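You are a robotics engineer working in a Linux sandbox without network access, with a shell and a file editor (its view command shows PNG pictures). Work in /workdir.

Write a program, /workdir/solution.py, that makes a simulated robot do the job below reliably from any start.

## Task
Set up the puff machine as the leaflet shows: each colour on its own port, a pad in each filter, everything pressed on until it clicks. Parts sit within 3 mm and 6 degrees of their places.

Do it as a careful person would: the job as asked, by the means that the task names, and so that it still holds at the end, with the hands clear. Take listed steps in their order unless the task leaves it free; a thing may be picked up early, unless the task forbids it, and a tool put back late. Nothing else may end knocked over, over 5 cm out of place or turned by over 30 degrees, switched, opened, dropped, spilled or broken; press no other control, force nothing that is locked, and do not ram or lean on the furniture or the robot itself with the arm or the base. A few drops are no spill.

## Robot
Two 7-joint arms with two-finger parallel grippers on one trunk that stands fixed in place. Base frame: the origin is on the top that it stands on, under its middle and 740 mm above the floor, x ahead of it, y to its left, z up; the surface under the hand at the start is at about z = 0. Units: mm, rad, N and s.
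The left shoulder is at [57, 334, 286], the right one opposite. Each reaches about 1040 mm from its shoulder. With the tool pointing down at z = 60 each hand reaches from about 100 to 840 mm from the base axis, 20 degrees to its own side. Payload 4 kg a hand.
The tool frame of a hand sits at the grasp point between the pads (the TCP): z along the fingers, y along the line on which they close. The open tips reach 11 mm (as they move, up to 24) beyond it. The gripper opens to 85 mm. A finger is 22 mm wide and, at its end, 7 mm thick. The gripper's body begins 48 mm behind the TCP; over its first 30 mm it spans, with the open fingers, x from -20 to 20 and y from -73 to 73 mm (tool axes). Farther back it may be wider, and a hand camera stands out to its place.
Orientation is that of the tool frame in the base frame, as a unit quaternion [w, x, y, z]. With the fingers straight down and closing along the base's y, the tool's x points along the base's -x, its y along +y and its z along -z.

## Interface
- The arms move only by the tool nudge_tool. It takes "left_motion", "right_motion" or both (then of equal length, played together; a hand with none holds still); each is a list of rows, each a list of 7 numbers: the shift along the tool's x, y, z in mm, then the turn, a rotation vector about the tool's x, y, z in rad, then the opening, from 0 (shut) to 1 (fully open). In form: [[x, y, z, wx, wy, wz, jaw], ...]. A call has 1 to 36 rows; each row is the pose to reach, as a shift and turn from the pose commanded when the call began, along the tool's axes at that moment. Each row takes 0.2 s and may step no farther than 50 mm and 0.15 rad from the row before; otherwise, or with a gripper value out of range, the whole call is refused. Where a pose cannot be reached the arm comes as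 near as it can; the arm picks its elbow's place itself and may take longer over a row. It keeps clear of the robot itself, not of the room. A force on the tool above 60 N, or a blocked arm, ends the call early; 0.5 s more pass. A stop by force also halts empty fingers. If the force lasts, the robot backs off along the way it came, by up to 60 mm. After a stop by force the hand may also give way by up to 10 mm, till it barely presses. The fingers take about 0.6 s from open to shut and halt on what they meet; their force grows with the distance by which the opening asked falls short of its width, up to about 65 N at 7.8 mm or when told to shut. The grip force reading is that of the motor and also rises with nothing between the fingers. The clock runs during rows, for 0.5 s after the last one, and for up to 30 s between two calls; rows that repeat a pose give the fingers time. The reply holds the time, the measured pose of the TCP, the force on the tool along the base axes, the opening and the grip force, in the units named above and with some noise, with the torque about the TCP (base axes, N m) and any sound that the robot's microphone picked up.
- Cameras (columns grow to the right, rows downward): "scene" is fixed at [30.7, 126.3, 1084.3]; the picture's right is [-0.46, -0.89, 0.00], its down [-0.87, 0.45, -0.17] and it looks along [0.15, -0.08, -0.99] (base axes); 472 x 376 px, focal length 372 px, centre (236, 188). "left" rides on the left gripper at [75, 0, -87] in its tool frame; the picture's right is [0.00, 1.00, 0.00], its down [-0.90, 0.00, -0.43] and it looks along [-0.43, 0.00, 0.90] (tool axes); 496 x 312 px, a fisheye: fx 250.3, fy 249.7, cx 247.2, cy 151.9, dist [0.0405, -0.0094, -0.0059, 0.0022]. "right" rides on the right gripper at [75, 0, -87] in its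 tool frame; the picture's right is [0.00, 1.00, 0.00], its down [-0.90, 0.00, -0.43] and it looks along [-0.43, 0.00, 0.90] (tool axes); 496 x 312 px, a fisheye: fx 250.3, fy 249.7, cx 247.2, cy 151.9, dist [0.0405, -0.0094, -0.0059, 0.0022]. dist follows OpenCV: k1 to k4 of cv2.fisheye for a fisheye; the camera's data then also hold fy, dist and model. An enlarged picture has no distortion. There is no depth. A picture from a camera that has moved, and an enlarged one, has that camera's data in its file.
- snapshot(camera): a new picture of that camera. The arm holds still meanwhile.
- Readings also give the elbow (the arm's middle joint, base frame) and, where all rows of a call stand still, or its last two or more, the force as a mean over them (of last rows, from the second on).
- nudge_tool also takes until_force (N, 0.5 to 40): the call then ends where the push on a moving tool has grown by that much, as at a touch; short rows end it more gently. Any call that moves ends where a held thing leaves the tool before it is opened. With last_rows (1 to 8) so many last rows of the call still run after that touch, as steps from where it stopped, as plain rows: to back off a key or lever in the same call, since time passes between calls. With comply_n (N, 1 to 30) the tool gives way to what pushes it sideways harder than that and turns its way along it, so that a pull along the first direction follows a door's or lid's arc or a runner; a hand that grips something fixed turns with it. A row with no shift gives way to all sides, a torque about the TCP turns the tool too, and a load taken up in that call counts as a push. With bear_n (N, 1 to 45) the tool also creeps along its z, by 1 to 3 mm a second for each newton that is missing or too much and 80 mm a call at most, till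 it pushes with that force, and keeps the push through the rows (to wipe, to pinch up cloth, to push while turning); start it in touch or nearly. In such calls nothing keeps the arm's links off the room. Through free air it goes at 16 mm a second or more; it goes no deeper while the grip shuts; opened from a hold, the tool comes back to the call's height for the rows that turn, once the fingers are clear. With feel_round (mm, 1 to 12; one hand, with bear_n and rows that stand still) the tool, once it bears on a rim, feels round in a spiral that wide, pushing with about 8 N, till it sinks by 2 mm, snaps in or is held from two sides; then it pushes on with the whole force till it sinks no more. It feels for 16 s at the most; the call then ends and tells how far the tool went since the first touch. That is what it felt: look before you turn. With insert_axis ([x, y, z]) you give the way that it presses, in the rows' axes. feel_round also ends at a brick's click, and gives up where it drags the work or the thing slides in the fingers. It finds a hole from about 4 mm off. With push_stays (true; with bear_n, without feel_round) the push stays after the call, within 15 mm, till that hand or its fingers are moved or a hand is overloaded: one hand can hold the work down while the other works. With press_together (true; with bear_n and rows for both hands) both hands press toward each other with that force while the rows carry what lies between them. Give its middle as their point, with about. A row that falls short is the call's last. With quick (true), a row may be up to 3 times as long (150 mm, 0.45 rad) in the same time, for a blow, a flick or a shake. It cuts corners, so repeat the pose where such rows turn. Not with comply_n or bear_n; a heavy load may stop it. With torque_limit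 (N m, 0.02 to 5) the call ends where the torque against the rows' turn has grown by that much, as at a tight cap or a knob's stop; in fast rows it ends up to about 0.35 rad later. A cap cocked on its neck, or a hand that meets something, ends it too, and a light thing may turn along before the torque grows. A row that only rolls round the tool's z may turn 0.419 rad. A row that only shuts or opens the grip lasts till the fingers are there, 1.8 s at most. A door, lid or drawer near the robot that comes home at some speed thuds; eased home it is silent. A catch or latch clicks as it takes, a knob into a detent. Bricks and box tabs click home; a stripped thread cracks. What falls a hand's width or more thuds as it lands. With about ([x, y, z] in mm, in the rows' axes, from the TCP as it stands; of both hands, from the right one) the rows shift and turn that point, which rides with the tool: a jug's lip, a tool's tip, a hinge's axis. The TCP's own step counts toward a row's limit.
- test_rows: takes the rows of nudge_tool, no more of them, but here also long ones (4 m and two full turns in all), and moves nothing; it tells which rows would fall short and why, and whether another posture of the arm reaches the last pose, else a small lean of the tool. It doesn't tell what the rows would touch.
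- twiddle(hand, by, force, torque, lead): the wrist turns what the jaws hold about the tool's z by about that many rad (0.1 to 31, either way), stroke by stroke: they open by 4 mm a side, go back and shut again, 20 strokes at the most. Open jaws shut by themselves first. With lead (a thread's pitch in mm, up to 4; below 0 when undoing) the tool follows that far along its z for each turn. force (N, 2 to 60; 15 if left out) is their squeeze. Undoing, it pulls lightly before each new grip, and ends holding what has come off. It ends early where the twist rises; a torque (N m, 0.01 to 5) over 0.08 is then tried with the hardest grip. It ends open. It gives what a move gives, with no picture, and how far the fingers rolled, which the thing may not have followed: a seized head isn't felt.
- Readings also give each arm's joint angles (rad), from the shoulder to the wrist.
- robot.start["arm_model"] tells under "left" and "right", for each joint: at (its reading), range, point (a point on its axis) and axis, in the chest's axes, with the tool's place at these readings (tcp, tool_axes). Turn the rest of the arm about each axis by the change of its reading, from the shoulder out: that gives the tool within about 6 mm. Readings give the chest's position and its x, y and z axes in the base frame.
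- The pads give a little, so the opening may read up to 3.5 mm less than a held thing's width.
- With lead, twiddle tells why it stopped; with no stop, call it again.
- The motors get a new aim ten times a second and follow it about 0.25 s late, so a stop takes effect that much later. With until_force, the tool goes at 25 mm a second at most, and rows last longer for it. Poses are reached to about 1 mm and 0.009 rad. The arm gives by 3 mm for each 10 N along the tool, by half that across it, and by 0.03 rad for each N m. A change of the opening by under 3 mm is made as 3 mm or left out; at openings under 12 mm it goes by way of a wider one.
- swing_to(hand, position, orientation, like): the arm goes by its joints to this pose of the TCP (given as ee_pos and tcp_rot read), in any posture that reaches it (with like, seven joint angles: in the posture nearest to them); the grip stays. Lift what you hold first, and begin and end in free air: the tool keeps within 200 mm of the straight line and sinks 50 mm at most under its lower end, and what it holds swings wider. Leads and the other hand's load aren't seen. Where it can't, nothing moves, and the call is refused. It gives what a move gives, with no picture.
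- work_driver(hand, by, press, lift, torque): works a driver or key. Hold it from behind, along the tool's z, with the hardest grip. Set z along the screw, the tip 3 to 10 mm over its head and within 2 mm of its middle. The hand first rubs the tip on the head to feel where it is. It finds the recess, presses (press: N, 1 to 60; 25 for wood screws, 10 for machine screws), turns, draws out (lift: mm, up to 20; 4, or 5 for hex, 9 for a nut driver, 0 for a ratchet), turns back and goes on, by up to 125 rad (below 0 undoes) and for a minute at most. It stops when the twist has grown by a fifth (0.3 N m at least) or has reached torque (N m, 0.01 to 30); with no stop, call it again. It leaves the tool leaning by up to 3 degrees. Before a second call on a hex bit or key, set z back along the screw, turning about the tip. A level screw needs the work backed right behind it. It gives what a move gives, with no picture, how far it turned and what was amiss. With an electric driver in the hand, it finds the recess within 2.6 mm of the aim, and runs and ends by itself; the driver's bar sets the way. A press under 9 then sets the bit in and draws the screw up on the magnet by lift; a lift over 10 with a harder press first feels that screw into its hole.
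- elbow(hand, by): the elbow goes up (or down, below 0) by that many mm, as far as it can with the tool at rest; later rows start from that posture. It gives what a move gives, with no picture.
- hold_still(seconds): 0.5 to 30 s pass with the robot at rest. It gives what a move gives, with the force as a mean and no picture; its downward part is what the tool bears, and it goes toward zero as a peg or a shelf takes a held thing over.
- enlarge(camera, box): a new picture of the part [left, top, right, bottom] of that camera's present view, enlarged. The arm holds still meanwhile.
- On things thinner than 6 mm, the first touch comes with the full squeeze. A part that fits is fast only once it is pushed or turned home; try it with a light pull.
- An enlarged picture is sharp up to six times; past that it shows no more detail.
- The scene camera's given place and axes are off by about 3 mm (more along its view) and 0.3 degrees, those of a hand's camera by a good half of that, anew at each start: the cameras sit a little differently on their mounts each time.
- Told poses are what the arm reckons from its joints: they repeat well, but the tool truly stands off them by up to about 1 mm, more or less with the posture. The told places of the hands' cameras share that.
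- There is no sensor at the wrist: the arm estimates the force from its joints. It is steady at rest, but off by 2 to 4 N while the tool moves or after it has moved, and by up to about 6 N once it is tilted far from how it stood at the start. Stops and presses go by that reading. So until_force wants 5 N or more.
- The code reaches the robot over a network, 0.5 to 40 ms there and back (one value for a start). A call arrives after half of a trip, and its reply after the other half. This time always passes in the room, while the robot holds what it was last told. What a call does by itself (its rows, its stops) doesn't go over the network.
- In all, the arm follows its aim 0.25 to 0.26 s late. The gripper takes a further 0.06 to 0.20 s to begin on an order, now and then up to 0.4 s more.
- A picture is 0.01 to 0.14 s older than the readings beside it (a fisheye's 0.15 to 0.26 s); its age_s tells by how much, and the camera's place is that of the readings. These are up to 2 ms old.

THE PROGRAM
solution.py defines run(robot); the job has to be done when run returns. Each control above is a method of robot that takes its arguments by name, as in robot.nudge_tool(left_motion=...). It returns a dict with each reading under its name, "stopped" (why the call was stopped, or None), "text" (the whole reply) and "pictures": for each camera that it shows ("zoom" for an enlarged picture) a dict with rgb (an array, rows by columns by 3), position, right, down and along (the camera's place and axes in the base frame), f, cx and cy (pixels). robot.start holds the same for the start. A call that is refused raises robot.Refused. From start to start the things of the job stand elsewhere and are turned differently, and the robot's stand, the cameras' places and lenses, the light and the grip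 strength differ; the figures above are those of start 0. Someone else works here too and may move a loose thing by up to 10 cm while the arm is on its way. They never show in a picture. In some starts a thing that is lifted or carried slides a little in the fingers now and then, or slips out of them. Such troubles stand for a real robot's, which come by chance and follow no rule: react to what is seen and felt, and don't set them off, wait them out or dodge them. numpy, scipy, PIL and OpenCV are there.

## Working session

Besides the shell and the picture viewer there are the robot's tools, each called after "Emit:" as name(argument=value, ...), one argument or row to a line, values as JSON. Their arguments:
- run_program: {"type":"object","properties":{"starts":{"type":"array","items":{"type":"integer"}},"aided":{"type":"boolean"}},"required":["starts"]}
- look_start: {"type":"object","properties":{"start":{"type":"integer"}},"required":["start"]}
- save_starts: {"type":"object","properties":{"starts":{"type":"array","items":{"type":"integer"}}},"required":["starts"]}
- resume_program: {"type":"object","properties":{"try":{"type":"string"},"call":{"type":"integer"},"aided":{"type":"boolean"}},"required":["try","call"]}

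Start 0 reads:
clock: 0.0
left_ee_pos: [402.8, 221.5, 280.5]
left_tcp_rot: [0.0, -0.001, 1.0, 0.001]
left_force: [0.0, 0.0, 0.0]
left_torque: [0.0, 0.0, 0.0]
left_finger_gap: 85.1
left_grip_force: 0.1
left_joint angles: [-0.665, 0.534, -1.464, 1.749, 0.545, 1.365, 2.232]
left_elbow: [218.0, 468.0, 651.0]
right_ee_pos: [371.6, -58.5, 317.4]
right_tcp_rot: [0.0, 0.0, 1.0, 0.0]
right_force: [0.0, 0.0, 0.0]
right_torque: [0.0, 0.0, 0.0]
right_finger_gap: 85.1
right_grip_force: 0.0
right_joint angles: [0.564, 0.264, -0.199, 1.524, 0.052, 1.36, 2.375]
right_elbow: [154.9, -277.0, 692.2]
chest position: [-0.0, -0.0, 285.8]
chest axes: [[1.0, 0.0, 0.0], [0.0, 1.0, 0.0], [0.0, 0.0, 1.0]]
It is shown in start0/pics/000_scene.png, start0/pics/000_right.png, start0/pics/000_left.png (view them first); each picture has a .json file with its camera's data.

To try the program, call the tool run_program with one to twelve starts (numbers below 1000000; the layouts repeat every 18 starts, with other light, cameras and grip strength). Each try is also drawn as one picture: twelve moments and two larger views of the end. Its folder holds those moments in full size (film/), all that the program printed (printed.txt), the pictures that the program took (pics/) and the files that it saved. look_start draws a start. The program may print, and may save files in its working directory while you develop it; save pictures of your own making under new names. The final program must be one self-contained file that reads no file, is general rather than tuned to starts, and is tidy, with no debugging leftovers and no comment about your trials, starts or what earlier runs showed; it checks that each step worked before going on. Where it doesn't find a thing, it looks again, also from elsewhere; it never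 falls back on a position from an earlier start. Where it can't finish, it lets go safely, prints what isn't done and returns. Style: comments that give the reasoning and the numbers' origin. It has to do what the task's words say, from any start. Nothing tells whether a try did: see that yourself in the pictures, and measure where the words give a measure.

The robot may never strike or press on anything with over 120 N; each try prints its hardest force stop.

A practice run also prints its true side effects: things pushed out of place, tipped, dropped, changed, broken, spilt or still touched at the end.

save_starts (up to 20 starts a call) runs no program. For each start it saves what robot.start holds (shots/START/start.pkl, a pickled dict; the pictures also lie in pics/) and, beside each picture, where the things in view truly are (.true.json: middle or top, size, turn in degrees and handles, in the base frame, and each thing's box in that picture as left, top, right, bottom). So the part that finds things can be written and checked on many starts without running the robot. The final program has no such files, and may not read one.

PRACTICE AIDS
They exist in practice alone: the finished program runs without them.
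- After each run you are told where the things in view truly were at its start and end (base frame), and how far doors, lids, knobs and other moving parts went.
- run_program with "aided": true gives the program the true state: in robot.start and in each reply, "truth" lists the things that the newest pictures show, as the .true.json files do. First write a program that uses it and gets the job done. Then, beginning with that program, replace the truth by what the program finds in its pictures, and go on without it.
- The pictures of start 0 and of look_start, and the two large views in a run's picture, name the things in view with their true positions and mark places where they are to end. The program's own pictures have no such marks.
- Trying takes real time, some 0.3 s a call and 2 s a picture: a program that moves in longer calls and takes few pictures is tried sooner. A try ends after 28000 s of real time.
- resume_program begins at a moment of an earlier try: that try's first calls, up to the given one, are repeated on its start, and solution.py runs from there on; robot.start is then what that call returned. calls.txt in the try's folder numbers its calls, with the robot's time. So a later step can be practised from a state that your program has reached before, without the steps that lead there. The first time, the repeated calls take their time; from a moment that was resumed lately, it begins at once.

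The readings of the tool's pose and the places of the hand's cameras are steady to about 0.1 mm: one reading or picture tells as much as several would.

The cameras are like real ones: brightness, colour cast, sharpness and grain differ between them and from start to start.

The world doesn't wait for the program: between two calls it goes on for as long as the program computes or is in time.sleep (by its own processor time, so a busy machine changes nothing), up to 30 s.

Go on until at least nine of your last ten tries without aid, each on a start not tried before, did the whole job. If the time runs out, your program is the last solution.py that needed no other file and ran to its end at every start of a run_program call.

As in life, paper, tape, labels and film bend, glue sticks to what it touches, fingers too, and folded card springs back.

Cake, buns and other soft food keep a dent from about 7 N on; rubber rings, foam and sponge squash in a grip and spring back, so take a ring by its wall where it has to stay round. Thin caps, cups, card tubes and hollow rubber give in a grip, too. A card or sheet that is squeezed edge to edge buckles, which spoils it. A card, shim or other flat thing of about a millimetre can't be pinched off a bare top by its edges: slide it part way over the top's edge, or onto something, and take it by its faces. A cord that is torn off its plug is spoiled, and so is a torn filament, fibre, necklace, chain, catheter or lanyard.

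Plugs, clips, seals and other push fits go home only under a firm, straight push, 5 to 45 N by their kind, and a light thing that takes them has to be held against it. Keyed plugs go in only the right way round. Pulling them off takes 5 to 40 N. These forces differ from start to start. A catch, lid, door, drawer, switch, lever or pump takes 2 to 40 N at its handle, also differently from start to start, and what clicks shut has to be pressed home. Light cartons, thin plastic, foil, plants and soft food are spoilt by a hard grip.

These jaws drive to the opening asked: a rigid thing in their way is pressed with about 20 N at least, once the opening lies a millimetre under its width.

```bash
cd /workdir; ls -laR . | head -50; cat start0/pics/*.json; nproc; free -g; python3 -c "import sys,numpy,scipy,cv2,PIL;print(sys.version,numpy.__version__,scipy.__version__,cv2.__version__,PIL.__version__)"
```

```text
.:
total 16
drwxr-xr-x  4 agent agent 4096 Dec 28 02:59 .
drwxr-xr-x 22 root  root  4096 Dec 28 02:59 ..
drwxr-xr-x  2 agent agent 4096 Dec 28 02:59 pics
drwxr-xr-x  3 agent agent 4096 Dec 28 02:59 start0

./pics:
total 8
drwxr-xr-x 2 agent agent 4096 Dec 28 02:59 .
drwxr-xr-x 4 agent agent 4096 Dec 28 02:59 ..

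./start0:
total 12
drwxr-xr-x 3 agent agent 4096 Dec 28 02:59 .
drwxr-xr-x 4 agent agent 4096 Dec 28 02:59 ..
drwxr-xr-x 2 agent agent 4096 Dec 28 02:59 pics

./start0/pics:
total 712
drwxr-xr-x 2 agent agent   4096 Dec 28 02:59 .
drwxr-xr-x 3 agent agent   4096 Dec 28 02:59 ..
-rw-r--r-- 1 agent agent    269 Jan  1  1970 000_left.json
-rw-r--r-- 1 agent agent 194106 Jan  1  1970 000_left.png
-rw-r--r-- 1 agent agent    267 Jan  1  1970 000_right.json
-rw-r--r-- 1 agent agent 216134 Jan  1  1970 000_right.png
-rw-r--r-- 1 agent agent    196 Jan  1  1970 000_scene.json
-rw-r--r-- 1 agent agent 294635 Jan  1  1970 000_scene.png
{"position": [327.4, 223.1, 367.4], "right": [-0.0019, 1.0, 0.0015], "down": [0.9021, 0.0011, 0.4316], "along": [0.4316, 0.0022, -0.9021], "f": 250.3, "cx": 247.2, "cy": 151.9, "fy": 249.7, "dist": [0.0405, -0.0094, -0.0059, 0.0022], "model": "fisheye", "age_s": 0.154}{"position": [296.4, -57.8, 404.3], "right": [-0.0006, 1.0, 0.0003], "down": [0.902, 0.0004, 0.4317], "along": [0.4317, 0.0006, -0.902], "f": 250.3, "cx": 247.2, "cy": 151.9, "fy": 249.7, "dist": [0.0405, -0.0094, -0.0059, 0.0022], "model": "fisheye", "age_s": 0.211}{"position": [30.7, 126.3, 1084.3], "right": [-0.4601, -0.8879, 0.0], "down": [-0.8749, 0.4534, -0.1705], "along": [0.1514, -0.0784, -0.9854], "f": 372.5, "cx": 236.0, "cy": 188.0, "age_s": 0.044}2
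               total        used        free      shared  buff/cache   available
Mem:               3           0           3           0           0           3
Swap:              0           0           0
3.13.15 (main, Aug  5 2026, 12:25:43) [GCC 15.3.0] 2.3.5 1.16.1 4.12.0 12.3.0
```

View /workdir/start0/pics/000_scene.png

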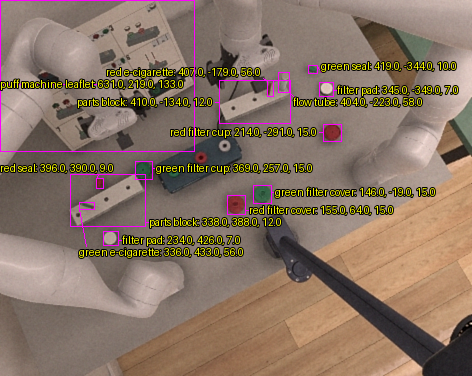

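View /workdir/start0/pics/000_right.png

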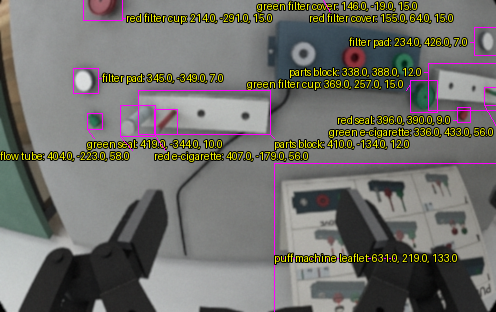

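View /workdir/start0/pics/000_left.png

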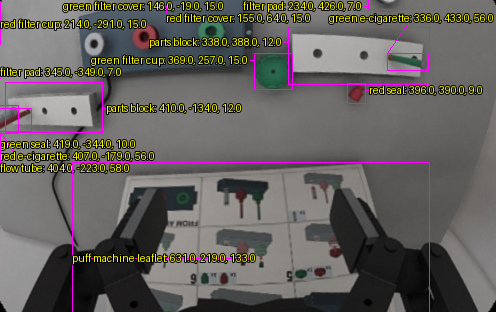

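Emit:
save_starts(
  starts=[0,1,2,3,4,5,6,7,8,9,10,11,12,13,14,15,16,17],
)

```text
shots/0: start.pkl, pics/000_scene.true.json, pics/000_right.true.json, pics/000_left.true.json
shots/1: start.pkl, pics/000_scene.true.json, pics/000_right.true.json, pics/000_left.true.json
shots/2: start.pkl, pics/000_scene.true.json, pics/000_right.true.json, pics/000_left.true.json
shots/3: start.pkl, pics/000_scene.true.json, pics/000_right.true.json, pics/000_left.true.json
shots/4: start.pkl, pics/000_scene.true.json, pics/000_right.true.json, pics/000_left.true.json
shots/5: start.pkl, pics/000_scene.true.json, pics/000_right.true.json, pics/000_left.true.json
shots/6: start.pkl, pics/000_scene.true.json, pics/000_right.true.json, pics/000_left.true.json
shots/7: start.pkl, pics/000_scene.true.json, pics/000_right.true.json, pics/000_left.true.json
shots/8: start.pkl, pics/000_scene.true.json, pics/000_right.true.json, pics/000_left.true.json
shots/9: start.pkl, pics/000_scene.true.json, pics/000_right.true.json, pics/000_left.true.json
shots/10: start.pkl, pics/000_scene.true.json, pics/000_right.true.json, pics/000_left.true.json
shots/11: start.pkl, pics/000_scene.true.json, pics/000_right.true.json, pics/000_left.true.json
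shots/12: start.pkl, pics/000_scene.true.json, pics/000_right.true.json, pics/000_left.true.json
shots/13: start.pkl, pics/000_scene.true.json, pics/000_right.true.json, pics/000_left.true.json
shots/14: start.pkl, pics/000_scene.true.json, pics/000_right.true.json, pics/000_left.true.json
shots/15: start.pkl, pics/000_scene.true.json, pics/000_right.true.json, pics/000_left.true.json
shots/16: start.pkl, pics/000_scene.true.json, pics/000_right.true.json, pics/000_left.true.json
shots/17: start.pkl, pics/000_scene.true.json, pics/000_right.true.json, pics/000_left.true.json
```

```bash
cd /workdir; ls -R shots | head -30; cat shots/0/pics/*scene*.true.json; python3 -c "
import pickle
d=pickle.load(open('shots/0/start.pkl','rb'))
for k,v in d.items():
    if k!='pictures': print(k,v)
for k,v in d['pictures'].items(): print(k,{a:(b if a!='rgb' else b.shape) for a,b in v.items()})
"
```

```text
shots:
0
1
10
11
12
13
14
15
16
17
2
3
4
5
6
7
8
9

shots/0:
pics
start.pkl

shots/0/pics:
000_left.json
000_left.png
000_left.true.json
000_right.json
000_right.png
{"time_s": 0.0, "things": [{"name": "filter pad", "centre": [234.0, 426.0, 7.0], "size": [39.0, 39.0, 14.0], "yaw": 8.0, "tilt": 0, "foot_top_z": [0.0, 14.0], "box": [103, 231, 118, 245]}, {"name": "filter pad", "centre": [345.0, -349.0, 7.0], "size": [39.0, 39.0, 14.0], "yaw": 5.0, "tilt": 0, "foot_top_z": [0.0, 14.0], "box": [319, 82, 333, 96]}, {"name": "green filter cup", "centre": [369.0, 257.0, 15.0], "size": [49.0, 49.0, 29.0], "yaw": 35.0, "tilt": 0, "foot_top_z": [0.0, 29.0], "box": [135, 161, 152, 179]}, {"name": "green filter cover", "centre": [146.0, -19.0, 15.0], "size": [52.0, 52.0, 29.0], "yaw": -99.0, "tilt": 0, "foot_top_z": [0.0, 29.0], "box": [253, 185, 271, 203]}, {"name": "green seal", "centre": [419.0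, -344.0, 10.0], "size": [19.0, 19.0, 25.0], "yaw": 125.0, "tilt": 90, "foot_top_z": [-4.0, 23.0], "box": [308, 65, 317, 73]}, {"name": "green e-cigarette", "centre": [336.0, 433.0, 56.0], "size": [9.0, 9.0, 104.0], "yaw": -87.0, "tilt": 0, "foot_top_z": [4.0, 108.0], "box": [79, 202, 94, 209]}, {"name": "red filter cup", "centre": [214.0, -291.0, 15.0], "size": [49.0, 49.0, 29.0], "yaw": 24.0, "tilt": 0, "foot_top_z": [0.0, 29.0], "box": [323, 124, 341, 141]}, {"name": "red filter cover", "centre": [155.0, 64.0, 15.0], "size": [52.0, 52.0, 29.0], "yaw": -119.0, "tilt": 0, "foot_top_z": [0.0, 29.0], "box": [227, 195, 245, 214]}, {"name": "red seal", "centre": [396.0, 390.0, 9.0], "size": [19.0, 19.0, 25.0], "yaw": -121.0, "tilt": 90, "foot_top_z": [-3.0, 22.0], "box": [96, 178, 103, 188]}, {"name": "red e-cigarette", "centre": [407.0, -179.0, 56.0], "size": [9.0, 9.0, 104.0], "yaw": -94.0, "tilt": 0, "foot_top_z": [4.0, 108.0], "box": [267, 80, 273, 96]}, {"name": "flow tube", "centre": [404.0, -223.0, 58.0], "size": [22.0, 22.0, 92.0], "yaw": -94.0, "tilt": 0, "foot_top_z": [12.0, 104.0], "box": [278, 72, 289, 92]}, {"name": "puff machine leaflet", "centre": [631.0, 219.0, 133.0], "size": [420.0, 193.0, 265.0], "yaw": -86.0, "tilt": 0, "foot_top_z": [0.0, 265.0], "box": [0, 0, 194, 151]}, {"name": "parts block", "centre": [410.0, -134.0, 12.0], "size": [210.0, 52.0, 24.0], "yaw": -94.0, "tilt": 0, "foot_top_z": [0.0, 24.0], "box": [219, 80, 290, 123]}, {"name": "parts block", "centre": [338.0, 388.0, 12.0], "size": [210.0, 52.0, 24.0], "yaw": -87.0, "tilt": 0, "foot_top_z": [0.0, 24.0], "box": [70, 174, 145, 226]}]}stopped None
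text clock: 0.0
left_ee_pos: [402.8, 221.5, 280.5]
left_tcp_rot: [0.0, -0.001, 1.0, 0.001]
left_force: [0.0, 0.0, 0.0]
left_torque: [0.0, 0.0, 0.0]
left_finger_gap: 85.1
left_grip_force: 0.1
left_joint angles: [-0.665, 0.534, -1.464, 1.749, 0.545, 1.365, 2.232]
left_elbow: [218.0, 468.0, 651.0]
right_ee_pos: [371.6, -58.5, 317.4]
right_tcp_rot: [0.0, 0.0, 1.0, 0.0]
right_force: [0.0, 0.0, 0.0]
right_torque: [0.0, 0.0, 0.0]
right_finger_gap: 85.1
right_grip_force: 0.0
right_joint angles: [0.564, 0.264, -0.199, 1.524, 0.052, 1.36, 2.375]
right_elbow: [154.9, -277.0, 692.2]
chest position: [-0.0, -0.0, 285.8]
chest axes: [[1.0, 0.0, 0.0], [0.0, 1.0, 0.0], [0.0, 0.0, 1.0]]
clock 0.0
left_ee_pos [402.8, 221.5, 280.5]
left_tcp_rot [0.0, -0.001, 1.0, 0.001]
left_force [0.0, 0.0, 0.0]
left_torque [0.0, 0.0, 0.0]
left_finger_gap 85.1
left_grip_force 0.1
left_joint angles [-0.665, 0.534, -1.464, 1.749, 0.545, 1.365, 2.232]
left_elbow [218.0, 468.0, 651.0]
right_ee_pos [371.6, -58.5, 317.4]
right_tcp_rot [0.0, 0.0, 1.0, 0.0]
right_force [0.0, 0.0, 0.0]
right_torque [0.0, 0.0, 0.0]
right_finger_gap 85.1
right_grip_force 0.0
right_joint angles [0.564, 0.264, -0.199, 1.524, 0.052, 1.36, 2.375]
right_elbow [154.9, -277.0, 692.2]
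chest position [-0.0, -0.0, 285.8]
chest axes [[1.0, 0.0, 0.0], [0.0, 1.0, 0.0], [0.0, 0.0, 1.0]]
arm_model {'left': {'at': [-0.66497, 0.53477, -1.46503, 1.74865, 0.54489, 1.36502, 2.23315], 'range': [[-3.05433, 3.05433], [-2.19911, 2.19911], [-3.05433, 3.05433], [0.03491, 2.53073], [-3.05433, 3.05433], [-2.04204, 2.04204], [-3.05433, 3.05433]], 'point': [[60.0, 330.0, -128.3], [56.7, 334.2, 0.0], [137.1, 405.4, 181.0], [217.6, 467.7, 365.3], [339.5, 303.1, 325.8], [403.3, 221.4, 304.0], [403.1, 221.4, 136.6]], 'axis': [[0.0, 0.0, -1.0], [-0.617, 0.787, 0.0], [0.4011, 0.3145, 0.8604], [0.6082, 0.6109, -0.5069], [0.6033, -0.7707, -0.2051], [0.7875, 0.6163, 0.0006], [0.0, 0.001, -1.0]], 'slides': [False, False, False, False, False, False, False], 'tcp': [403.1, 221.6, -5.5], 'tool_axes': [[-1.0, -0.0017, 0.0], [-0.0017, 1.0, 0.001], [0.0, 0.001, -1.0]]}, 'right': {'at': [0.56392, 0.26372, -0.19809, 1.52332, 0.05271, 1.35961, 2.37574], 'range': [[-3.05433, 3.05433], [-2.19911, 2.19911], [-3.05433, 3.05433], [0.03491, 2.53073], [-3.05433, 3.05433], [-2.04204, 2.04204], [-3.05433, 3.05433]], 'point': [[60.0, -330.0, -128.3], [62.9, -334.5, 0.0], [112.6, -310.6, 203.1], [154.6, -276.7, 406.6], [297.1, -130.7, 363.2], [371.6, -58.7, 341.0], [371.5, -58.6, 173.6]], 'axis': [[0.0, 0.0, 1.0], [-0.5346, 0.8451, 0.0], [-0.2204, -0.1394, -0.9654], [-0.6847, 0.727, 0.0513], [-0.7044, -0.6782, 0.2095], [-0.6936, 0.7204, -0.0001], [-0.0002, 0.0, 1.0]], 'slides': [False, False, False, False, False, False, False], 'tcp': [371.5, -58.6, 31.5], 'tool_axes': [[-1.0, -0.0006, -0.0002], [-0.0006, 1.0, 0.0], [0.0002, 0.0, -1.0]]}}
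scene {'position': array([  30.7,  126.3, 1084.3]), 'right': array([-0.4601, -0.8879,  0.    ]), 'down': array([-0.8749,  0.4534, -0.1705]), 'along': array([ 0.1514, -0.0784, -0.9854]), 'f': 372.5, 'cx': 236.0, 'cy': 188.0, 'age_s': 0.044, 'rgb': (376, 472, 3)}
right {'position': array([296.4, -57.8, 404.3]), 'right': array([-6.e-04,  1.e+00,  3.e-04]), 'down': array([9.020e-01, 4.000e-04, 4.317e-01]), 'along': array([ 4.317e-01,  6.000e-04, -9.020e-01]), 'f': 250.3, 'cx': 247.2, 'cy': 151.9, 'fy': 249.7, 'dist': array([ 0.0405, -0.0094, -0.0059,  0.0022]), 'model': 'fisheye', 'age_s': 0.211, 'rgb': (312, 496, 3)}
left {'position': array([327.4, 223.1, 367.4]), 'right': array([-0.0019,  1.    ,  0.0015]), 'down': array([0.9021, 0.0011, 0.4316]), 'along': array([ 0.4316,  0.0022, -0.9021]), 'f': 250.3, 'cx': 247.2, 'cy': 151.9, 'fy': 249.7, 'dist': array([ 0.0405, -0.0094, -0.0059,  0.0022]), 'model': 'fisheye', 'age_s': 0.154, 'rgb': (312, 496, 3)}
```

```bash
cd /workdir; mkdir -p dev; cat > dev/mont.py <<'E'
import numpy as np, cv2, json, pickle
ims=[]
for s in range(18):
    d=pickle.load(open(f'shots/{s}/start.pkl','rb'))
    im=d['pictures']['scene']['rgb'][:,:,::-1].copy()
    cv2.putText(im,str(s),(5,370),0,0.8,(0,255,255),2)
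    ims.append(im)
for k in range(2):
    M=np.vstack([np.hstack(ims[k*9+r*3:k*9+r*3+3]) for r in range(3)])
    cv2.imwrite(f'dev/scenes{k}.png',M)
for s in range(18):
    d=pickle.load(open(f'shots/{s}/start.pkl','rb'))
    print('==',s,d['left_ee_pos'],d['right_ee_pos'],d['pictures']['scene']['position'],d['pictures']['scene']['along'],d['pictures']['scene']['f'], d['chest position'])
    seen={}
    for c in ['scene','left','right']:
        for t in json.load(open(f'shots/{s}/pics/000_{c}.true.json'))['things']:
            seen[(t['name'],tuple(t['centre']))]=t
    for k in sorted(seen):
        t=seen[k]; print('  ',t['name'],t['centre'],t['size'],t['yaw'],t['tilt'],{a:b for a,b in t.items() if a not in('name','centre','size','yaw','tilt','box','foot_top_z')})
E
python3 dev/mont.py
```

```text
== 0 [402.8, 221.5, 280.5] [371.6, -58.5, 317.4] [  30.7  126.3 1084.3] [ 0.1514 -0.0784 -0.9854] 372.5 [-0.0, -0.0, 285.8]
   filter pad [234.0, 426.0, 7.0] [39.0, 39.0, 14.0] 8.0 0 {}
   filter pad [345.0, -349.0, 7.0] [39.0, 39.0, 14.0] 5.0 0 {}
   flow tube [404.0, -223.0, 58.0] [22.0, 22.0, 92.0] -94.0 0 {}
   green e-cigarette [336.0, 433.0, 56.0] [9.0, 9.0, 104.0] -87.0 0 {}
   green filter cover [146.0, -19.0, 15.0] [52.0, 52.0, 29.0] -99.0 0 {}
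   green filter cup [369.0, 257.0, 15.0] [49.0, 49.0, 29.0] 35.0 0 {}
   green seal [419.0, -344.0, 10.0] [19.0, 19.0, 25.0] 125.0 90 {}
   parts block [338.0, 388.0, 12.0] [210.0, 52.0, 24.0] -87.0 0 {}
   parts block [410.0, -134.0, 12.0] [210.0, 52.0, 24.0] -94.0 0 {}
   puff machine leaflet [631.0, 219.0, 133.0] [420.0, 193.0, 265.0] -86.0 0 {}
   red e-cigarette [407.0, -179.0, 56.0] [9.0, 9.0, 104.0] -94.0 0 {}
   red filter cover [155.0, 64.0, 15.0] [52.0, 52.0, 29.0] -119.0 0 {}
   red filter cup [214.0, -291.0, 15.0] [49.0, 49.0, 29.0] 24.0 0 {}
   red seal [396.0, 390.0, 9.0] [19.0, 19.0, 25.0] -121.0 90 {}
== 1 [535.9, 90.2, 307.1] [525.7, -460.9, 283.6] [-235.6  323.   788.6] [ 0.618  -0.4185 -0.6655] 509.5 [-0.0, 0.0, 285.7]
   filter pad [367.0, 121.0, 7.0] [39.0, 39.0, 14.0] 73.0 0 {}
   filter pad [381.0, -150.0, 7.0] [39.0, 39.0, 14.0] -52.0 0 {}
   flow tube [287.0, -437.0, 58.0] [22.0, 22.0, 92.0] -92.0 0 {}
   green e-cigarette [300.0, 270.0, 56.0] [9.0, 9.0, 104.0] -90.0 0 {}
   green filter cover [155.0, -447.0, 15.0] [52.0, 52.0, 29.0] 128.0 0 {}
   green filter cup [262.0, 101.0, 15.0] [49.0, 49.0, 29.0] 151.0 34 {}
   green seal [248.0, -354.0, 10.0] [19.0, 19.0, 25.0] 156.0 90 {}
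   parts block [290.0, -347.0, 12.0] [210.0, 52.0, 24.0] -92.0 0 {}
   parts block [300.0, 225.0, 12.0] [210.0, 52.0, 24.0] -90.0 0 {}
   puff machine leaflet [584.0, -68.0, 133.0] [420.0, 193.0, 265.0] -82.0 0 {}
   red e-cigarette [289.0, -392.0, 56.0] [9.0, 9.0, 104.0] -92.0 0 {}
   red filter cover [158.0, -12.0, 15.0] [52.0, 52.0, 29.0] 11.0 0 {}
   red filter cup [367.0, -194.0, 15.0] [49.0, 49.0, 29.0] 25.0 0 {}
   red seal [361.0, 112.0, 23.0] [19.0, 19.0, 25.0] 179.0 90 {}
== 2 [434.4, 151.1, 336.5] [407.9, -211.0, 329.1] [1125.9  267.8  889.7] [-0.5584 -0.2448 -0.7926] 435.8 [-0.0, 0.2, 285.7]
   filter pad [196.0, 82.0, 7.0] [39.0, 39.0, 14.0] 126.0 0 {}
   filter pad [810.0, 112.0, 7.0] [39.0, 39.0, 14.0] 59.0 0 {}
   flow tube [168.0, -128.0, 58.0] [22.0, 22.0, 92.0] -155.0 0 {}
   green e-cigarette [910.0, 7.0, 56.0] [9.0, 9.0, 104.0] 174.0 0 {}
   green filter cover [532.0, 208.0, 15.0] [52.0, 52.0, 29.0] -65.0 0 {}
   green filter cup [722.0, -94.0, 15.0] [49.0, 49.0, 29.0] 15.0 0 {}
   green seal [596.0, -22.0, 9.0] [19.0, 19.0, 25.0] 82.0 90 {}
   parts block [249.0, -90.0, 12.0] [210.0, 52.0, 24.0] -155.0 0 {}
   puff machine leaflet [602.0, -278.0, 133.0] [420.0, 193.0, 265.0] 169.0 0 {}
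   red e-cigarette [209.0, -109.0, 56.0] [9.0, 9.0, 104.0] -155.0 0 {}
   red filter cover [916.0, -159.0, 15.0] [52.0, 52.0, 29.0] 156.0 0 {}
   red filter cup [646.0, 109.0, 15.0] [49.0, 49.0, 29.0] 165.0 0 {}
   red seal [706.0, 56.0, 9.0] [19.0, 19.0, 25.0] 43.0 90 {}
== 3 [424.6, 176.7, 290.7] [464.6, -282.1, 360.5] [ -245.2 -1068.3   666.5] [ 0.4454  0.7897 -0.422 ] 516.5 [-0.0, -0.1, 285.7]
   filter pad [211.0, -300.0, 7.0] [39.0, 39.0, 14.0] 155.0 0 {}
   filter pad [508.0, 16.0, 7.0] [39.0, 39.0, 14.0] 128.0 0 {}
   flow tube [337.0, -409.0, 58.0] [22.0, 22.0, 92.0] -96.0 0 {}
   green e-cigarette [274.0, 344.0, 56.0] [9.0, 9.0, 104.0] -69.0 0 {}
   green filter cover [465.0, -137.0, 15.0] [52.0, 52.0, 29.0] -27.0 0 {}
   green filter cup [516.0, 65.0, 15.0] [49.0, 49.0, 29.0] 172.0 34 {}
   green seal [420.0, -368.0, 10.0] [19.0, 19.0, 25.0] 90.0 90 {}
   parts block [290.0, 302.0, 12.0] [210.0, 52.0, 24.0] -69.0 0 {}
   parts block [348.0, -320.0, 12.0] [210.0, 52.0, 24.0] -96.0 0 {}
   puff machine leaflet [659.0, -39.0, 133.0] [420.0, 193.0, 265.0] -90.0 0 {}
   red e-cigarette [342.0, -364.0, 56.0] [9.0, 9.0, 104.0] -96.0 0 {}
   red filter cover [219.0, -57.0, 15.0] [52.0, 52.0, 29.0] -161.0 0 {}
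   red filter cup [474.0, -30.0, 15.0] [49.0, 49.0, 29.0] -39.0 0 {}
   red seal [283.0, 428.0, 9.0] [19.0, 19.0, 25.0] 29.0 90 {}
== 4 [416.2, 194.1, 366.4] [428.6, -167.0, 327.1] [ -65.4 -939.   944.8] [ 0.2061  0.7361 -0.6447] 516.5 [0.1, 0.1, 286.0]
   filter pad [139.0, 274.0, 7.0] [39.0, 39.0, 14.0] 132.0 0 {}
   filter pad [260.0, -237.0, 7.0] [39.0, 39.0, 14.0] -122.0 0 {}
   flow tube [497.0, -145.0, 58.0] [22.0, 22.0, 92.0] -69.0 0 {}
   green e-cigarette [330.0, 412.0, 56.0] [9.0, 9.0, 104.0] -76.0 0 {}
   green filter cover [169.0, 188.0, 15.0] [52.0, 52.0, 29.0] -83.0 0 {}
   green filter cup [354.0, 247.0, 16.0] [49.0, 49.0, 29.0] -166.0 37 {}
   green seal [346.0, -362.0, 10.0] [19.0, 19.0, 25.0] 12.0 90 {}
   parts block [341.0, 368.0, 12.0] [210.0, 52.0, 24.0] -76.0 0 {}
   parts block [466.0, -60.0, 12.0] [210.0, 52.0, 24.0] -69.0 0 {}
   puff machine leaflet [653.0, 85.0, 133.0] [420.0, 193.0, 265.0] -87.0 0 {}
   red e-cigarette [482.0, -102.0, 56.0] [9.0, 9.0, 104.0] -69.0 0 {}
   red filter cover [459.0, 129.0, 15.0] [52.0, 52.0, 29.0] -40.0 0 {}
   red filter cup [267.0, -324.0, 15.0] [49.0, 49.0, 29.0] 41.0 0 {}
   red seal [195.0, 375.0, 9.0] [19.0, 19.0, 25.0] -68.0 90 {}
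== 5 [414.1, 200.1, 299.8] [430.9, -160.9, 319.6] [-796.9  786.7 1239.4] [ 0.6368 -0.4233 -0.6445] 516.5 [-0.1, 0.1, 285.8]
   filter pad [112.0, 200.0, 7.0] [39.0, 39.0, 14.0] 67.0 0 {}
   filter pad [184.0, -181.0, 7.0] [39.0, 39.0, 14.0] 121.0 0 {}
   flow tube [298.0, -310.0, 58.0] [22.0, 22.0, 92.0] -82.0 0 {}
   green e-cigarette [331.0, 403.0, 56.0] [9.0, 9.0, 104.0] -98.0 0 {}
   green filter cover [437.0, 99.0, 15.0] [52.0, 52.0, 29.0] 138.0 0 {}
   green filter cup [435.0, -23.0, 15.0] [49.0, 49.0, 29.0] 33.0 0 {}
   green seal [324.0, -67.0, 9.0] [19.0, 19.0, 25.0] -49.0 90 {}
   parts block [285.0, -221.0, 12.0] [210.0, 52.0, 24.0] -82.0 0 {}
   parts block [325.0, 359.0, 12.0] [210.0, 52.0, 24.0] -98.0 0 {}
   puff machine leaflet [611.0, 167.0, 133.0] [420.0, 193.0, 265.0] -83.0 0 {}
   red e-cigarette [292.0, -265.0, 56.0] [9.0, 9.0, 104.0] -82.0 0 {}
   red filter cover [440.0, 310.0, 15.0] [52.0, 52.0, 29.0] -153.0 0 {}
   red filter cup [232.0, -46.0, 15.0] [49.0, 49.0, 29.0] -169.0 0 {}
   red seal [171.0, 192.0, 9.0] [19.0, 19.0, 25.0] 0.0 90 {}
== 6 [455.9, 295.5, 288.5] [363.1, -98.0, 344.4] [ 1.1000e+00 -8.8900e+01  1.1063e+03] [ 0.2912  0.1723 -0.941 ] 484.0 [0.1, 0.1, 285.9]
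   filter pad [175.0, 218.0, 7.0] [39.0, 39.0, 14.0] -147.0 0 {}
   filter pad [188.0, -18.0, 7.0] [39.0, 39.0, 14.0] 52.0 0 {}
   flow tube [481.0, -222.0, 58.0] [22.0, 22.0, 92.0] -52.0 0 {}
   green e-cigarette [363.0, 434.0, 56.0] [9.0, 9.0, 104.0] -85.0 0 {}
   green filter cover [425.0, 57.0, 15.0] [52.0, 52.0, 29.0] -158.0 0 {}
   green filter cup [208.0, 211.0, 15.0] [49.0, 49.0, 29.0] -49.0 6 {}
   green seal [345.0, -348.0, 10.0] [19.0, 19.0, 25.0] 121.0 90 {}
   parts block [367.0, 389.0, 12.0] [210.0, 52.0, 24.0] -85.0 0 {}
   parts block [425.0, -151.0, 12.0] [210.0, 52.0, 24.0] -52.0 0 {}
   puff machine leaflet [576.0, 177.0, 133.0] [420.0, 193.0, 265.0] -89.0 0 {}
   red e-cigarette [453.0, -186.0, 56.0] [9.0, 9.0, 104.0] -52.0 0 {}
   red filter cover [195.0, 498.0, 15.0] [52.0, 52.0, 29.0] 60.0 0 {}
   red filter cup [211.0, 92.0, 15.0] [49.0, 49.0, 29.0] 97.0 0 {}
   red seal [446.0, 231.0, 9.0] [19.0, 19.0, 25.0] 168.0 90 {}
== 7 [431.5, 159.0, 352.9] [411.7, -204.5, 360.8] [-173.1 -336.7  842.9] [ 0.4711  0.4716 -0.7454] 410.5 [-0.1, 0.1, 285.7]
   filter pad [128.0, -36.0, 7.0] [39.0, 39.0, 14.0] 71.0 0 {}
   filter pad [229.0, 361.0, 7.0] [39.0, 39.0, 14.0] -77.0 0 {}
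   flow tube [420.0, -235.0, 58.0] [22.0, 22.0, 92.0] -94.0 0 {}
   green e-cigarette [480.0, 328.0, 56.0] [9.0, 9.0, 104.0] -109.0 0 {}
   green filter cover [430.0, 24.0, 15.0] [52.0, 52.0, 29.0] -15.0 0 {}
   green filter cup [196.0, 132.0, 15.0] [49.0, 49.0, 29.0] 153.0 0 {}
   green seal [216.0, -114.0, 10.0] [19.0, 19.0, 25.0] -123.0 90 {}
   parts block [427.0, -145.0, 12.0] [210.0, 52.0, 24.0] -94.0 0 {}
   parts block [466.0, 286.0, 12.0] [210.0, 52.0, 24.0] -109.0 0 {}
   puff machine leaflet [665.0, 58.0, 133.0] [420.0, 193.0, 265.0] -89.0 0 {}
   red e-cigarette [424.0, -190.0, 56.0] [9.0, 9.0, 104.0] -94.0 0 {}
   red filter cover [428.0, 107.0, 15.0] [52.0, 52.0, 29.0] -121.0 0 {}
   red filter cup [488.0, -163.0, 15.0] [49.0, 49.0, 29.0] 41.0 0 {}
   red seal [168.0, 57.0, 9.0] [19.0, 19.0, 25.0] 17.0 90 {}
== 8 [458.6, -30.7, 367.6] [511.2, -434.1, 275.8] [ -87.    70.9 1097.9] [ 0.2048 -0.132  -0.9699] 391.0 [0.2, -0.1, 285.9]
   filter pad [126.0, 160.0, 7.0] [39.0, 39.0, 14.0] 164.0 0 {}
   filter pad [355.0, -408.0, 7.0] [39.0, 39.0, 14.0] -151.0 0 {}
   flow tube [233.0, -394.0, 58.0] [22.0, 22.0, 92.0] -103.0 0 {}
   green e-cigarette [347.0, 244.0, 56.0] [9.0, 9.0, 104.0] -92.0 0 {}
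   green filter cover [96.0, -450.0, 15.0] [52.0, 52.0, 29.0] 120.0 0 {}
   green filter cup [246.0, 319.0, 15.0] [49.0, 49.0, 29.0] 51.0 0 {}
   green seal [217.0, -297.0, 9.0] [19.0, 19.0, 25.0] 18.0 90 {}
   parts block [253.0, -306.0, 12.0] [210.0, 52.0, 24.0] -103.0 0 {}
   parts block [346.0, 199.0, 12.0] [210.0, 52.0, 24.0] -92.0 0 {}
   puff machine leaflet [584.0, -12.0, 133.0] [420.0, 193.0, 265.0] -99.0 0 {}
   red e-cigarette [243.0, -350.0, 56.0] [9.0, 9.0, 104.0] -103.0 0 {}
   red filter cover [160.0, -10.0, 15.0] [52.0, 52.0, 29.0] -139.0 0 {}
   red filter cup [357.0, -512.0, 15.0] [49.0, 49.0, 29.0] -1.0 0 {}
   red seal [420.0, -16.0, 9.0] [19.0, 19.0, 25.0] 7.0 90 {}
== 9 [489.4, 236.2, 269.8] [434.8, -150.3, 276.9] [-321.7 -731.6 1111.4] [ 0.3926  0.557  -0.7318] 516.5 [0.1, 0.0, 285.8]
   filter pad [172.0, 318.0, 7.0] [39.0, 39.0, 14.0] -110.0 0 {}
   filter pad [478.0, -293.0, 7.0] [39.0, 39.0, 14.0] 164.0 0 {}
   flow tube [297.0, -387.0, 58.0] [22.0, 22.0, 92.0] -97.0 0 {}
   green e-cigarette [382.0, 299.0, 56.0] [9.0, 9.0, 104.0] -91.0 0 {}
   green filter cover [167.0, -163.0, 15.0] [52.0, 52.0, 29.0] 8.0 0 {}
   green filter cup [267.0, 276.0, 15.0] [49.0, 49.0, 29.0] -164.0 0 {}
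   green seal [193.0, -314.0, 10.0] [19.0, 19.0, 25.0] -12.0 90 {}
   parts block [308.0, -298.0, 12.0] [210.0, 52.0, 24.0] -97.0 0 {}
   parts block [380.0, 254.0, 12.0] [210.0, 52.0, 24.0] -91.0 0 {}
   puff machine leaflet [552.0, 72.0, 133.0] [420.0, 193.0, 265.0] -98.0 0 {}
   red e-cigarette [302.0, -342.0, 56.0] [9.0, 9.0, 104.0] -97.0 0 {}
   red filter cover [266.0, 184.0, 15.0] [52.0, 52.0, 29.0] -2.0 0 {}
   red filter cup [158.0, 58.0, 15.0] [49.0, 49.0, 29.0] -159.0 0 {}
   red seal [183.0, 213.0, 9.0] [19.0, 19.0, 25.0] -27.0 90 {}
== 10 [431.3, 160.4, 351.0] [371.2, -271.5, 323.3] [175.5 668.4 835.9] [ 0.112  -0.6217 -0.7752] 388.4 [-0.2, -0.2, 285.7]
   filter pad [209.0, -199.0, 7.0] [39.0, 39.0, 14.0] -93.0 0 {}
   filter pad [218.0, 35.0, 7.0] [39.0, 39.0, 14.0] -170.0 0 {}
   flow tube [321.0, -318.0, 58.0] [22.0, 22.0, 92.0] -89.0 0 {}
   green e-cigarette [396.0, 285.0, 56.0] [9.0, 9.0, 104.0] -79.0 0 {}
   green filter cover [174.0, -82.0, 15.0] [52.0, 52.0, 29.0] -13.0 0 {}
   green filter cup [417.0, 405.0, 15.0] [49.0, 49.0, 29.0] -67.0 0 {}
   green seal [322.0, -414.0, 10.0] [19.0, 19.0, 25.0] 57.0 90 {}
   parts block [319.0, -228.0, 12.0] [210.0, 52.0, 24.0] -89.0 0 {}
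   parts block [405.0, 241.0, 12.0] [210.0, 52.0, 24.0] -79.0 0 {}
   puff machine leaflet [641.0, 90.0, 133.0] [420.0, 193.0, 265.0] -96.0 0 {}
   red e-cigarette [320.0, -273.0, 56.0] [9.0, 9.0, 104.0] -89.0 0 {}
   red filter cover [262.0, 258.0, 15.0] [52.0, 52.0, 29.0] -109.0 0 {}
   red filter cup [428.0, -223.0, 15.0] [49.0, 49.0, 29.0] 76.0 0 {}
   red seal [445.0, 95.0, 9.0] [19.0, 19.0, 25.0] 134.0 90 {}
== 11 [391.2, 240.7, 347.4] [535.3, -92.3, 284.9] [-521.6 -767.   773.5] [ 0.5974  0.6294 -0.4969] 516.5 [-0.0, 0.1, 285.7]
   filter pad [103.0, -167.0, 7.0] [39.0, 39.0, 14.0] -93.0 0 {}
   filter pad [366.0, 193.0, 7.0] [39.0, 39.0, 14.0] -16.0 0 {}
   flow tube [356.0, -302.0, 58.0] [22.0, 22.0, 92.0] -106.0 0 {}
   green e-cigarette [274.0, 370.0, 56.0] [9.0, 9.0, 104.0] -93.0 0 {}
   green filter cover [372.0, 47.0, 15.0] [52.0, 52.0, 29.0] -111.0 0 {}
   green filter cup [125.0, 143.0, 15.0] [49.0, 49.0, 29.0] -151.0 0 {}
   green seal [158.0, 52.0, 10.0] [19.0, 19.0, 25.0] 141.0 90 {}
   parts block [272.0, 325.0, 12.0] [210.0, 52.0, 24.0] -93.0 0 {}
   parts block [381.0, -216.0, 12.0] [210.0, 52.0, 24.0] -106.0 0 {}
   puff machine leaflet [591.0, -79.0, 133.0] [420.0, 193.0, 265.0] -85.0 0 {}
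   red e-cigarette [368.0, -259.0, 56.0] [9.0, 9.0, 104.0] -106.0 0 {}
   red filter cover [138.0, -21.0, 15.0] [52.0, 52.0, 29.0] -55.0 0 {}
   red filter cup [162.0, -143.0, 15.0] [49.0, 49.0, 29.0] 130.0 0 {}
   red seal [386.0, 376.0, 9.0] [19.0, 19.0, 25.0] 160.0 90 {}
== 12 [453.4, 75.6, 348.5] [472.3, -269.5, 262.3] [-373.9 -809.8 1059.5] [ 0.4406  0.5614 -0.7005] 516.5 [-0.0, 0.1, 285.8]
   filter pad [157.0, 115.0, 7.0] [39.0, 39.0, 14.0] -98.0 0 {}
   filter pad [287.0, -486.0, 7.0] [39.0, 39.0, 14.0] 86.0 0 {}
   flow tube [448.0, -344.0, 58.0] [22.0, 22.0, 92.0] -69.0 0 {}
   green e-cigarette [290.0, 330.0, 56.0] [9.0, 9.0, 104.0] -106.0 0 {}
   green filter cover [277.0, -408.0, 15.0] [52.0, 52.0, 29.0] 50.0 0 {}
   green filter cup [408.0, 2.0, 15.0] [49.0, 49.0, 29.0] 90.0 0 {}
   green seal [152.0, -323.0, 10.0] [19.0, 19.0, 25.0] -28.0 90 {}
   parts block [277.0, 287.0, 12.0] [210.0, 52.0, 24.0] -106.0 0 {}
   parts block [415.0, -260.0, 12.0] [210.0, 52.0, 24.0] -69.0 0 {}
   puff machine leaflet [600.0, 21.0, 133.0] [420.0, 193.0, 265.0] -91.0 0 {}
   red e-cigarette [431.0, -302.0, 56.0] [9.0, 9.0, 104.0] -69.0 0 {}
   red filter cover [406.0, 281.0, 15.0] [52.0, 52.0, 29.0] 89.0 0 {}
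   red filter cup [157.0, 45.0, 15.0] [49.0, 49.0, 29.0] 111.0 0 {}
   red seal [389.0, 132.0, 9.0] [19.0, 19.0, 25.0] 173.0 90 {}
== 13 [459.7, -11.7, 368.4] [208.3, -781.1, 270.6] [ -425.6 -1182.4   980.7] [ 0.4326  0.662  -0.6121] 516.5 [-0.1, 0.1, 285.7]
   filter pad [137.0, 173.0, 7.0] [39.0, 39.0, 14.0] 162.0 0 {}
   filter pad [489.0, -414.0, 7.0] [39.0, 39.0, 14.0] -108.0 0 {}
   flow tube [339.0, -576.0, 58.0] [22.0, 22.0, 92.0] -94.0 0 {}
   green e-cigarette [403.0, 89.0, 56.0] [9.0, 9.0, 104.0] -119.0 0 {}
   green filter cover [139.0, -409.0, 15.0] [52.0, 52.0, 29.0] -141.0 0 {}
   green filter cup [410.0, -204.0, 15.0] [49.0, 49.0, 29.0] -131.0 0 {}
   green seal [196.0, -616.0, 10.0] [19.0, 19.0, 25.0] 28.0 90 {}
   parts block [346.0, -486.0, 12.0] [210.0, 52.0, 24.0] -94.0 0 {}
   parts block [382.0, 49.0, 12.0] [210.0, 52.0, 24.0] -119.0 0 {}
   puff machine leaflet [599.0, -137.0, 133.0] [420.0, 193.0, 265.0] -84.0 0 {}
   red e-cigarette [343.0, -531.0, 56.0] [9.0, 9.0, 104.0] -94.0 0 {}
   red filter cover [148.0, -133.0, 15.0] [52.0, 52.0, 29.0] 98.0 0 {}
   red filter cup [207.0, -248.0, 15.0] [49.0, 49.0, 29.0] 1.0 0 {}
   red seal [137.0, 135.0, 9.0] [19.0, 19.0, 25.0] -109.0 90 {}
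== 14 [454.3, 70.8, 368.4] [498.7, -424.5, 345.7] [  -86.3 -1064.    962.5] [ 0.2647  0.7306 -0.6294] 516.5 [0.0, -0.0, 285.7]
   filter pad [149.0, 243.0, 7.0] [39.0, 39.0, 14.0] -166.0 0 {}
   filter pad [452.0, -192.0, 7.0] [39.0, 39.0, 14.0] -7.0 0 {}
   flow tube [307.0, -463.0, 58.0] [22.0, 22.0, 92.0] -91.0 0 {}
   green e-cigarette [293.0, 271.0, 56.0] [9.0, 9.0, 104.0] -72.0 0 {}
   green filter cover [204.0, -8.0, 15.0] [52.0, 52.0, 29.0] 171.0 0 {}
   green filter cup [425.0, 233.0, 15.0] [49.0, 49.0, 29.0] 155.0 0 {}
   green seal [163.0, -183.0, 10.0] [19.0, 19.0, 25.0] -7.0 90 {}
   parts block [307.0, 228.0, 12.0] [210.0, 52.0, 24.0] -72.0 0 {}
   parts block [309.0, -373.0, 12.0] [210.0, 52.0, 24.0] -91.0 0 {}
   puff machine leaflet [599.0, -87.0, 133.0] [420.0, 193.0, 265.0] -91.0 0 {}
   red e-cigarette [308.0, -418.0, 56.0] [9.0, 9.0, 104.0] -91.0 0 {}
   red filter cover [422.0, -40.0, 15.0] [52.0, 52.0, 29.0] 47.0 0 {}
   red filter cup [228.0, -404.0, 15.0] [49.0, 49.0, 29.0] -162.0 0 {}
   red seal [183.0, 189.0, 10.0] [19.0, 19.0, 25.0] 86.0 90 {}
== 15 [433.8, 151.8, 352.3] [424.6, -177.4, 364.5] [-180.1  462.1  909. ] [ 0.4811 -0.3579 -0.8002] 377.3 [0.0, 0.1, 285.7]
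   filter pad [206.0, 380.0, 7.0] [39.0, 39.0, 14.0] -46.0 0 {}
   filter pad [433.0, -45.0, 7.0] [39.0, 39.0, 14.0] 83.0 0 {}
   flow tube [424.0, -395.0, 58.0] [22.0, 22.0, 92.0] -85.0 0 {}
   green e-cigarette [404.0, 328.0, 56.0] [9.0, 9.0, 104.0] -71.0 0 {}
   green filter cover [146.0, -50.0, 15.0] [52.0, 52.0, 29.0] 147.0 0 {}
   green filter cup [179.0, 288.0, 15.0] [49.0, 49.0, 29.0] -105.0 0 {}
   green seal [161.0, -219.0, 10.0] [19.0, 19.0, 25.0] 29.0 90 {}
   parts block [416.0, -305.0, 12.0] [210.0, 52.0, 24.0] -85.0 0 {}
   parts block [419.0, 285.0, 12.0] [210.0, 52.0, 24.0] -71.0 0 {}
   puff machine leaflet [611.0, 24.0, 133.0] [420.0, 193.0, 265.0] -84.0 0 {}
   red e-cigarette [420.0, -350.0, 56.0] [9.0, 9.0, 104.0] -85.0 0 {}
   red filter cover [411.0, 64.0, 15.0] [52.0, 52.0, 29.0] -71.0 0 {}
   red filter cup [368.0, -417.0, 15.0] [49.0, 49.0, 29.0] 43.0 0 {}
   red seal [319.0, 414.0, 9.0] [19.0, 19.0, 25.0] 162.0 90 {}
== 16 [381.9, 255.8, 334.3] [443.8, -119.0, 304.1] [1147.   491.5  845.9] [-0.5324 -0.4091 -0.7411] 474.0 [-0.2, -0.0, 285.7]
   filter pad [268.0, -30.0, 7.0] [39.0, 39.0, 14.0] -47.0 0 {}
   filter pad [787.0, 249.0, 7.0] [39.0, 39.0, 14.0] -45.0 0 {}
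   flow tube [237.0, -151.0, 58.0] [22.0, 22.0, 92.0] -171.0 0 {}
   green e-cigarette [872.0, 13.0, 56.0] [9.0, 9.0, 104.0] -176.0 0 {}
   green filter cover [388.0, 149.0, 15.0] [52.0, 52.0, 29.0] 9.0 0 {}
   green filter cup [571.0, 167.0, 15.0] [49.0, 49.0, 29.0] 174.0 0 {}
   green seal [422.0, 67.0, 9.0] [19.0, 19.0, 25.0] 18.0 90 {}
   parts block [326.0, -137.0, 12.0] [210.0, 52.0, 24.0] -171.0 0 {}
   puff machine leaflet [686.0, -269.0, 133.0] [420.0, 193.0, 265.0] 179.0 0 {}
   red e-cigarette [282.0, -144.0, 56.0] [9.0, 9.0, 104.0] -171.0 0 {}
   red filter cover [636.0, -39.0, 15.0] [52.0, 52.0, 29.0] 28.0 0 {}
   red filter cup [490.0, -44.0, 15.0] [49.0, 49.0, 29.0] 119.0 0 {}
   red seal [895.0, 126.0, 9.0] [19.0, 19.0, 25.0] 49.0 90 {}
== 17 [533.2, 305.9, 275.7] [445.1, -114.0, 259.1] [ 155.2 -709.4  642.5] [ 0.0554  0.806  -0.5893] 459.4 [0.1, 0.0, 285.8]
   filter pad [232.0, 257.0, 7.0] [39.0, 39.0, 14.0] -17.0 0 {}
   filter pad [442.0, -249.0, 7.0] [39.0, 39.0, 14.0] 47.0 0 {}
   flow tube [339.0, -254.0, 58.0] [22.0, 22.0, 92.0] -88.0 0 {}
   green e-cigarette [413.0, 380.0, 56.0] [9.0, 9.0, 104.0] -119.0 0 {}
   green filter cover [419.0, -97.0, 15.0] [52.0, 52.0, 29.0] 81.0 0 {}
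   green filter cup [413.0, 296.0, 16.0] [49.0, 49.0, 29.0] 99.0 38 {}
   green seal [404.0, -65.0, 9.0] [19.0, 19.0, 25.0] 114.0 90 {}
   parts block [335.0, -164.0, 12.0] [210.0, 52.0, 24.0] -88.0 0 {}
   parts block [391.0, 341.0, 12.0] [210.0, 52.0, 24.0] -119.0 0 {}
   puff machine leaflet [608.0, 184.0, 133.0] [420.0, 193.0, 265.0] -82.0 0 {}
   red e-cigarette [337.0, -209.0, 56.0] [9.0, 9.0, 104.0] -88.0 0 {}
   red filter cover [202.0, 117.0, 15.0] [52.0, 52.0, 29.0] 49.0 0 {}
   red filter cup [195.0, -159.0, 15.0] [49.0, 49.0, 29.0] -99.0 0 {}
   red seal [422.0, 117.0, 10.0] [19.0, 19.0, 25.0] -159.0 90 {}
```

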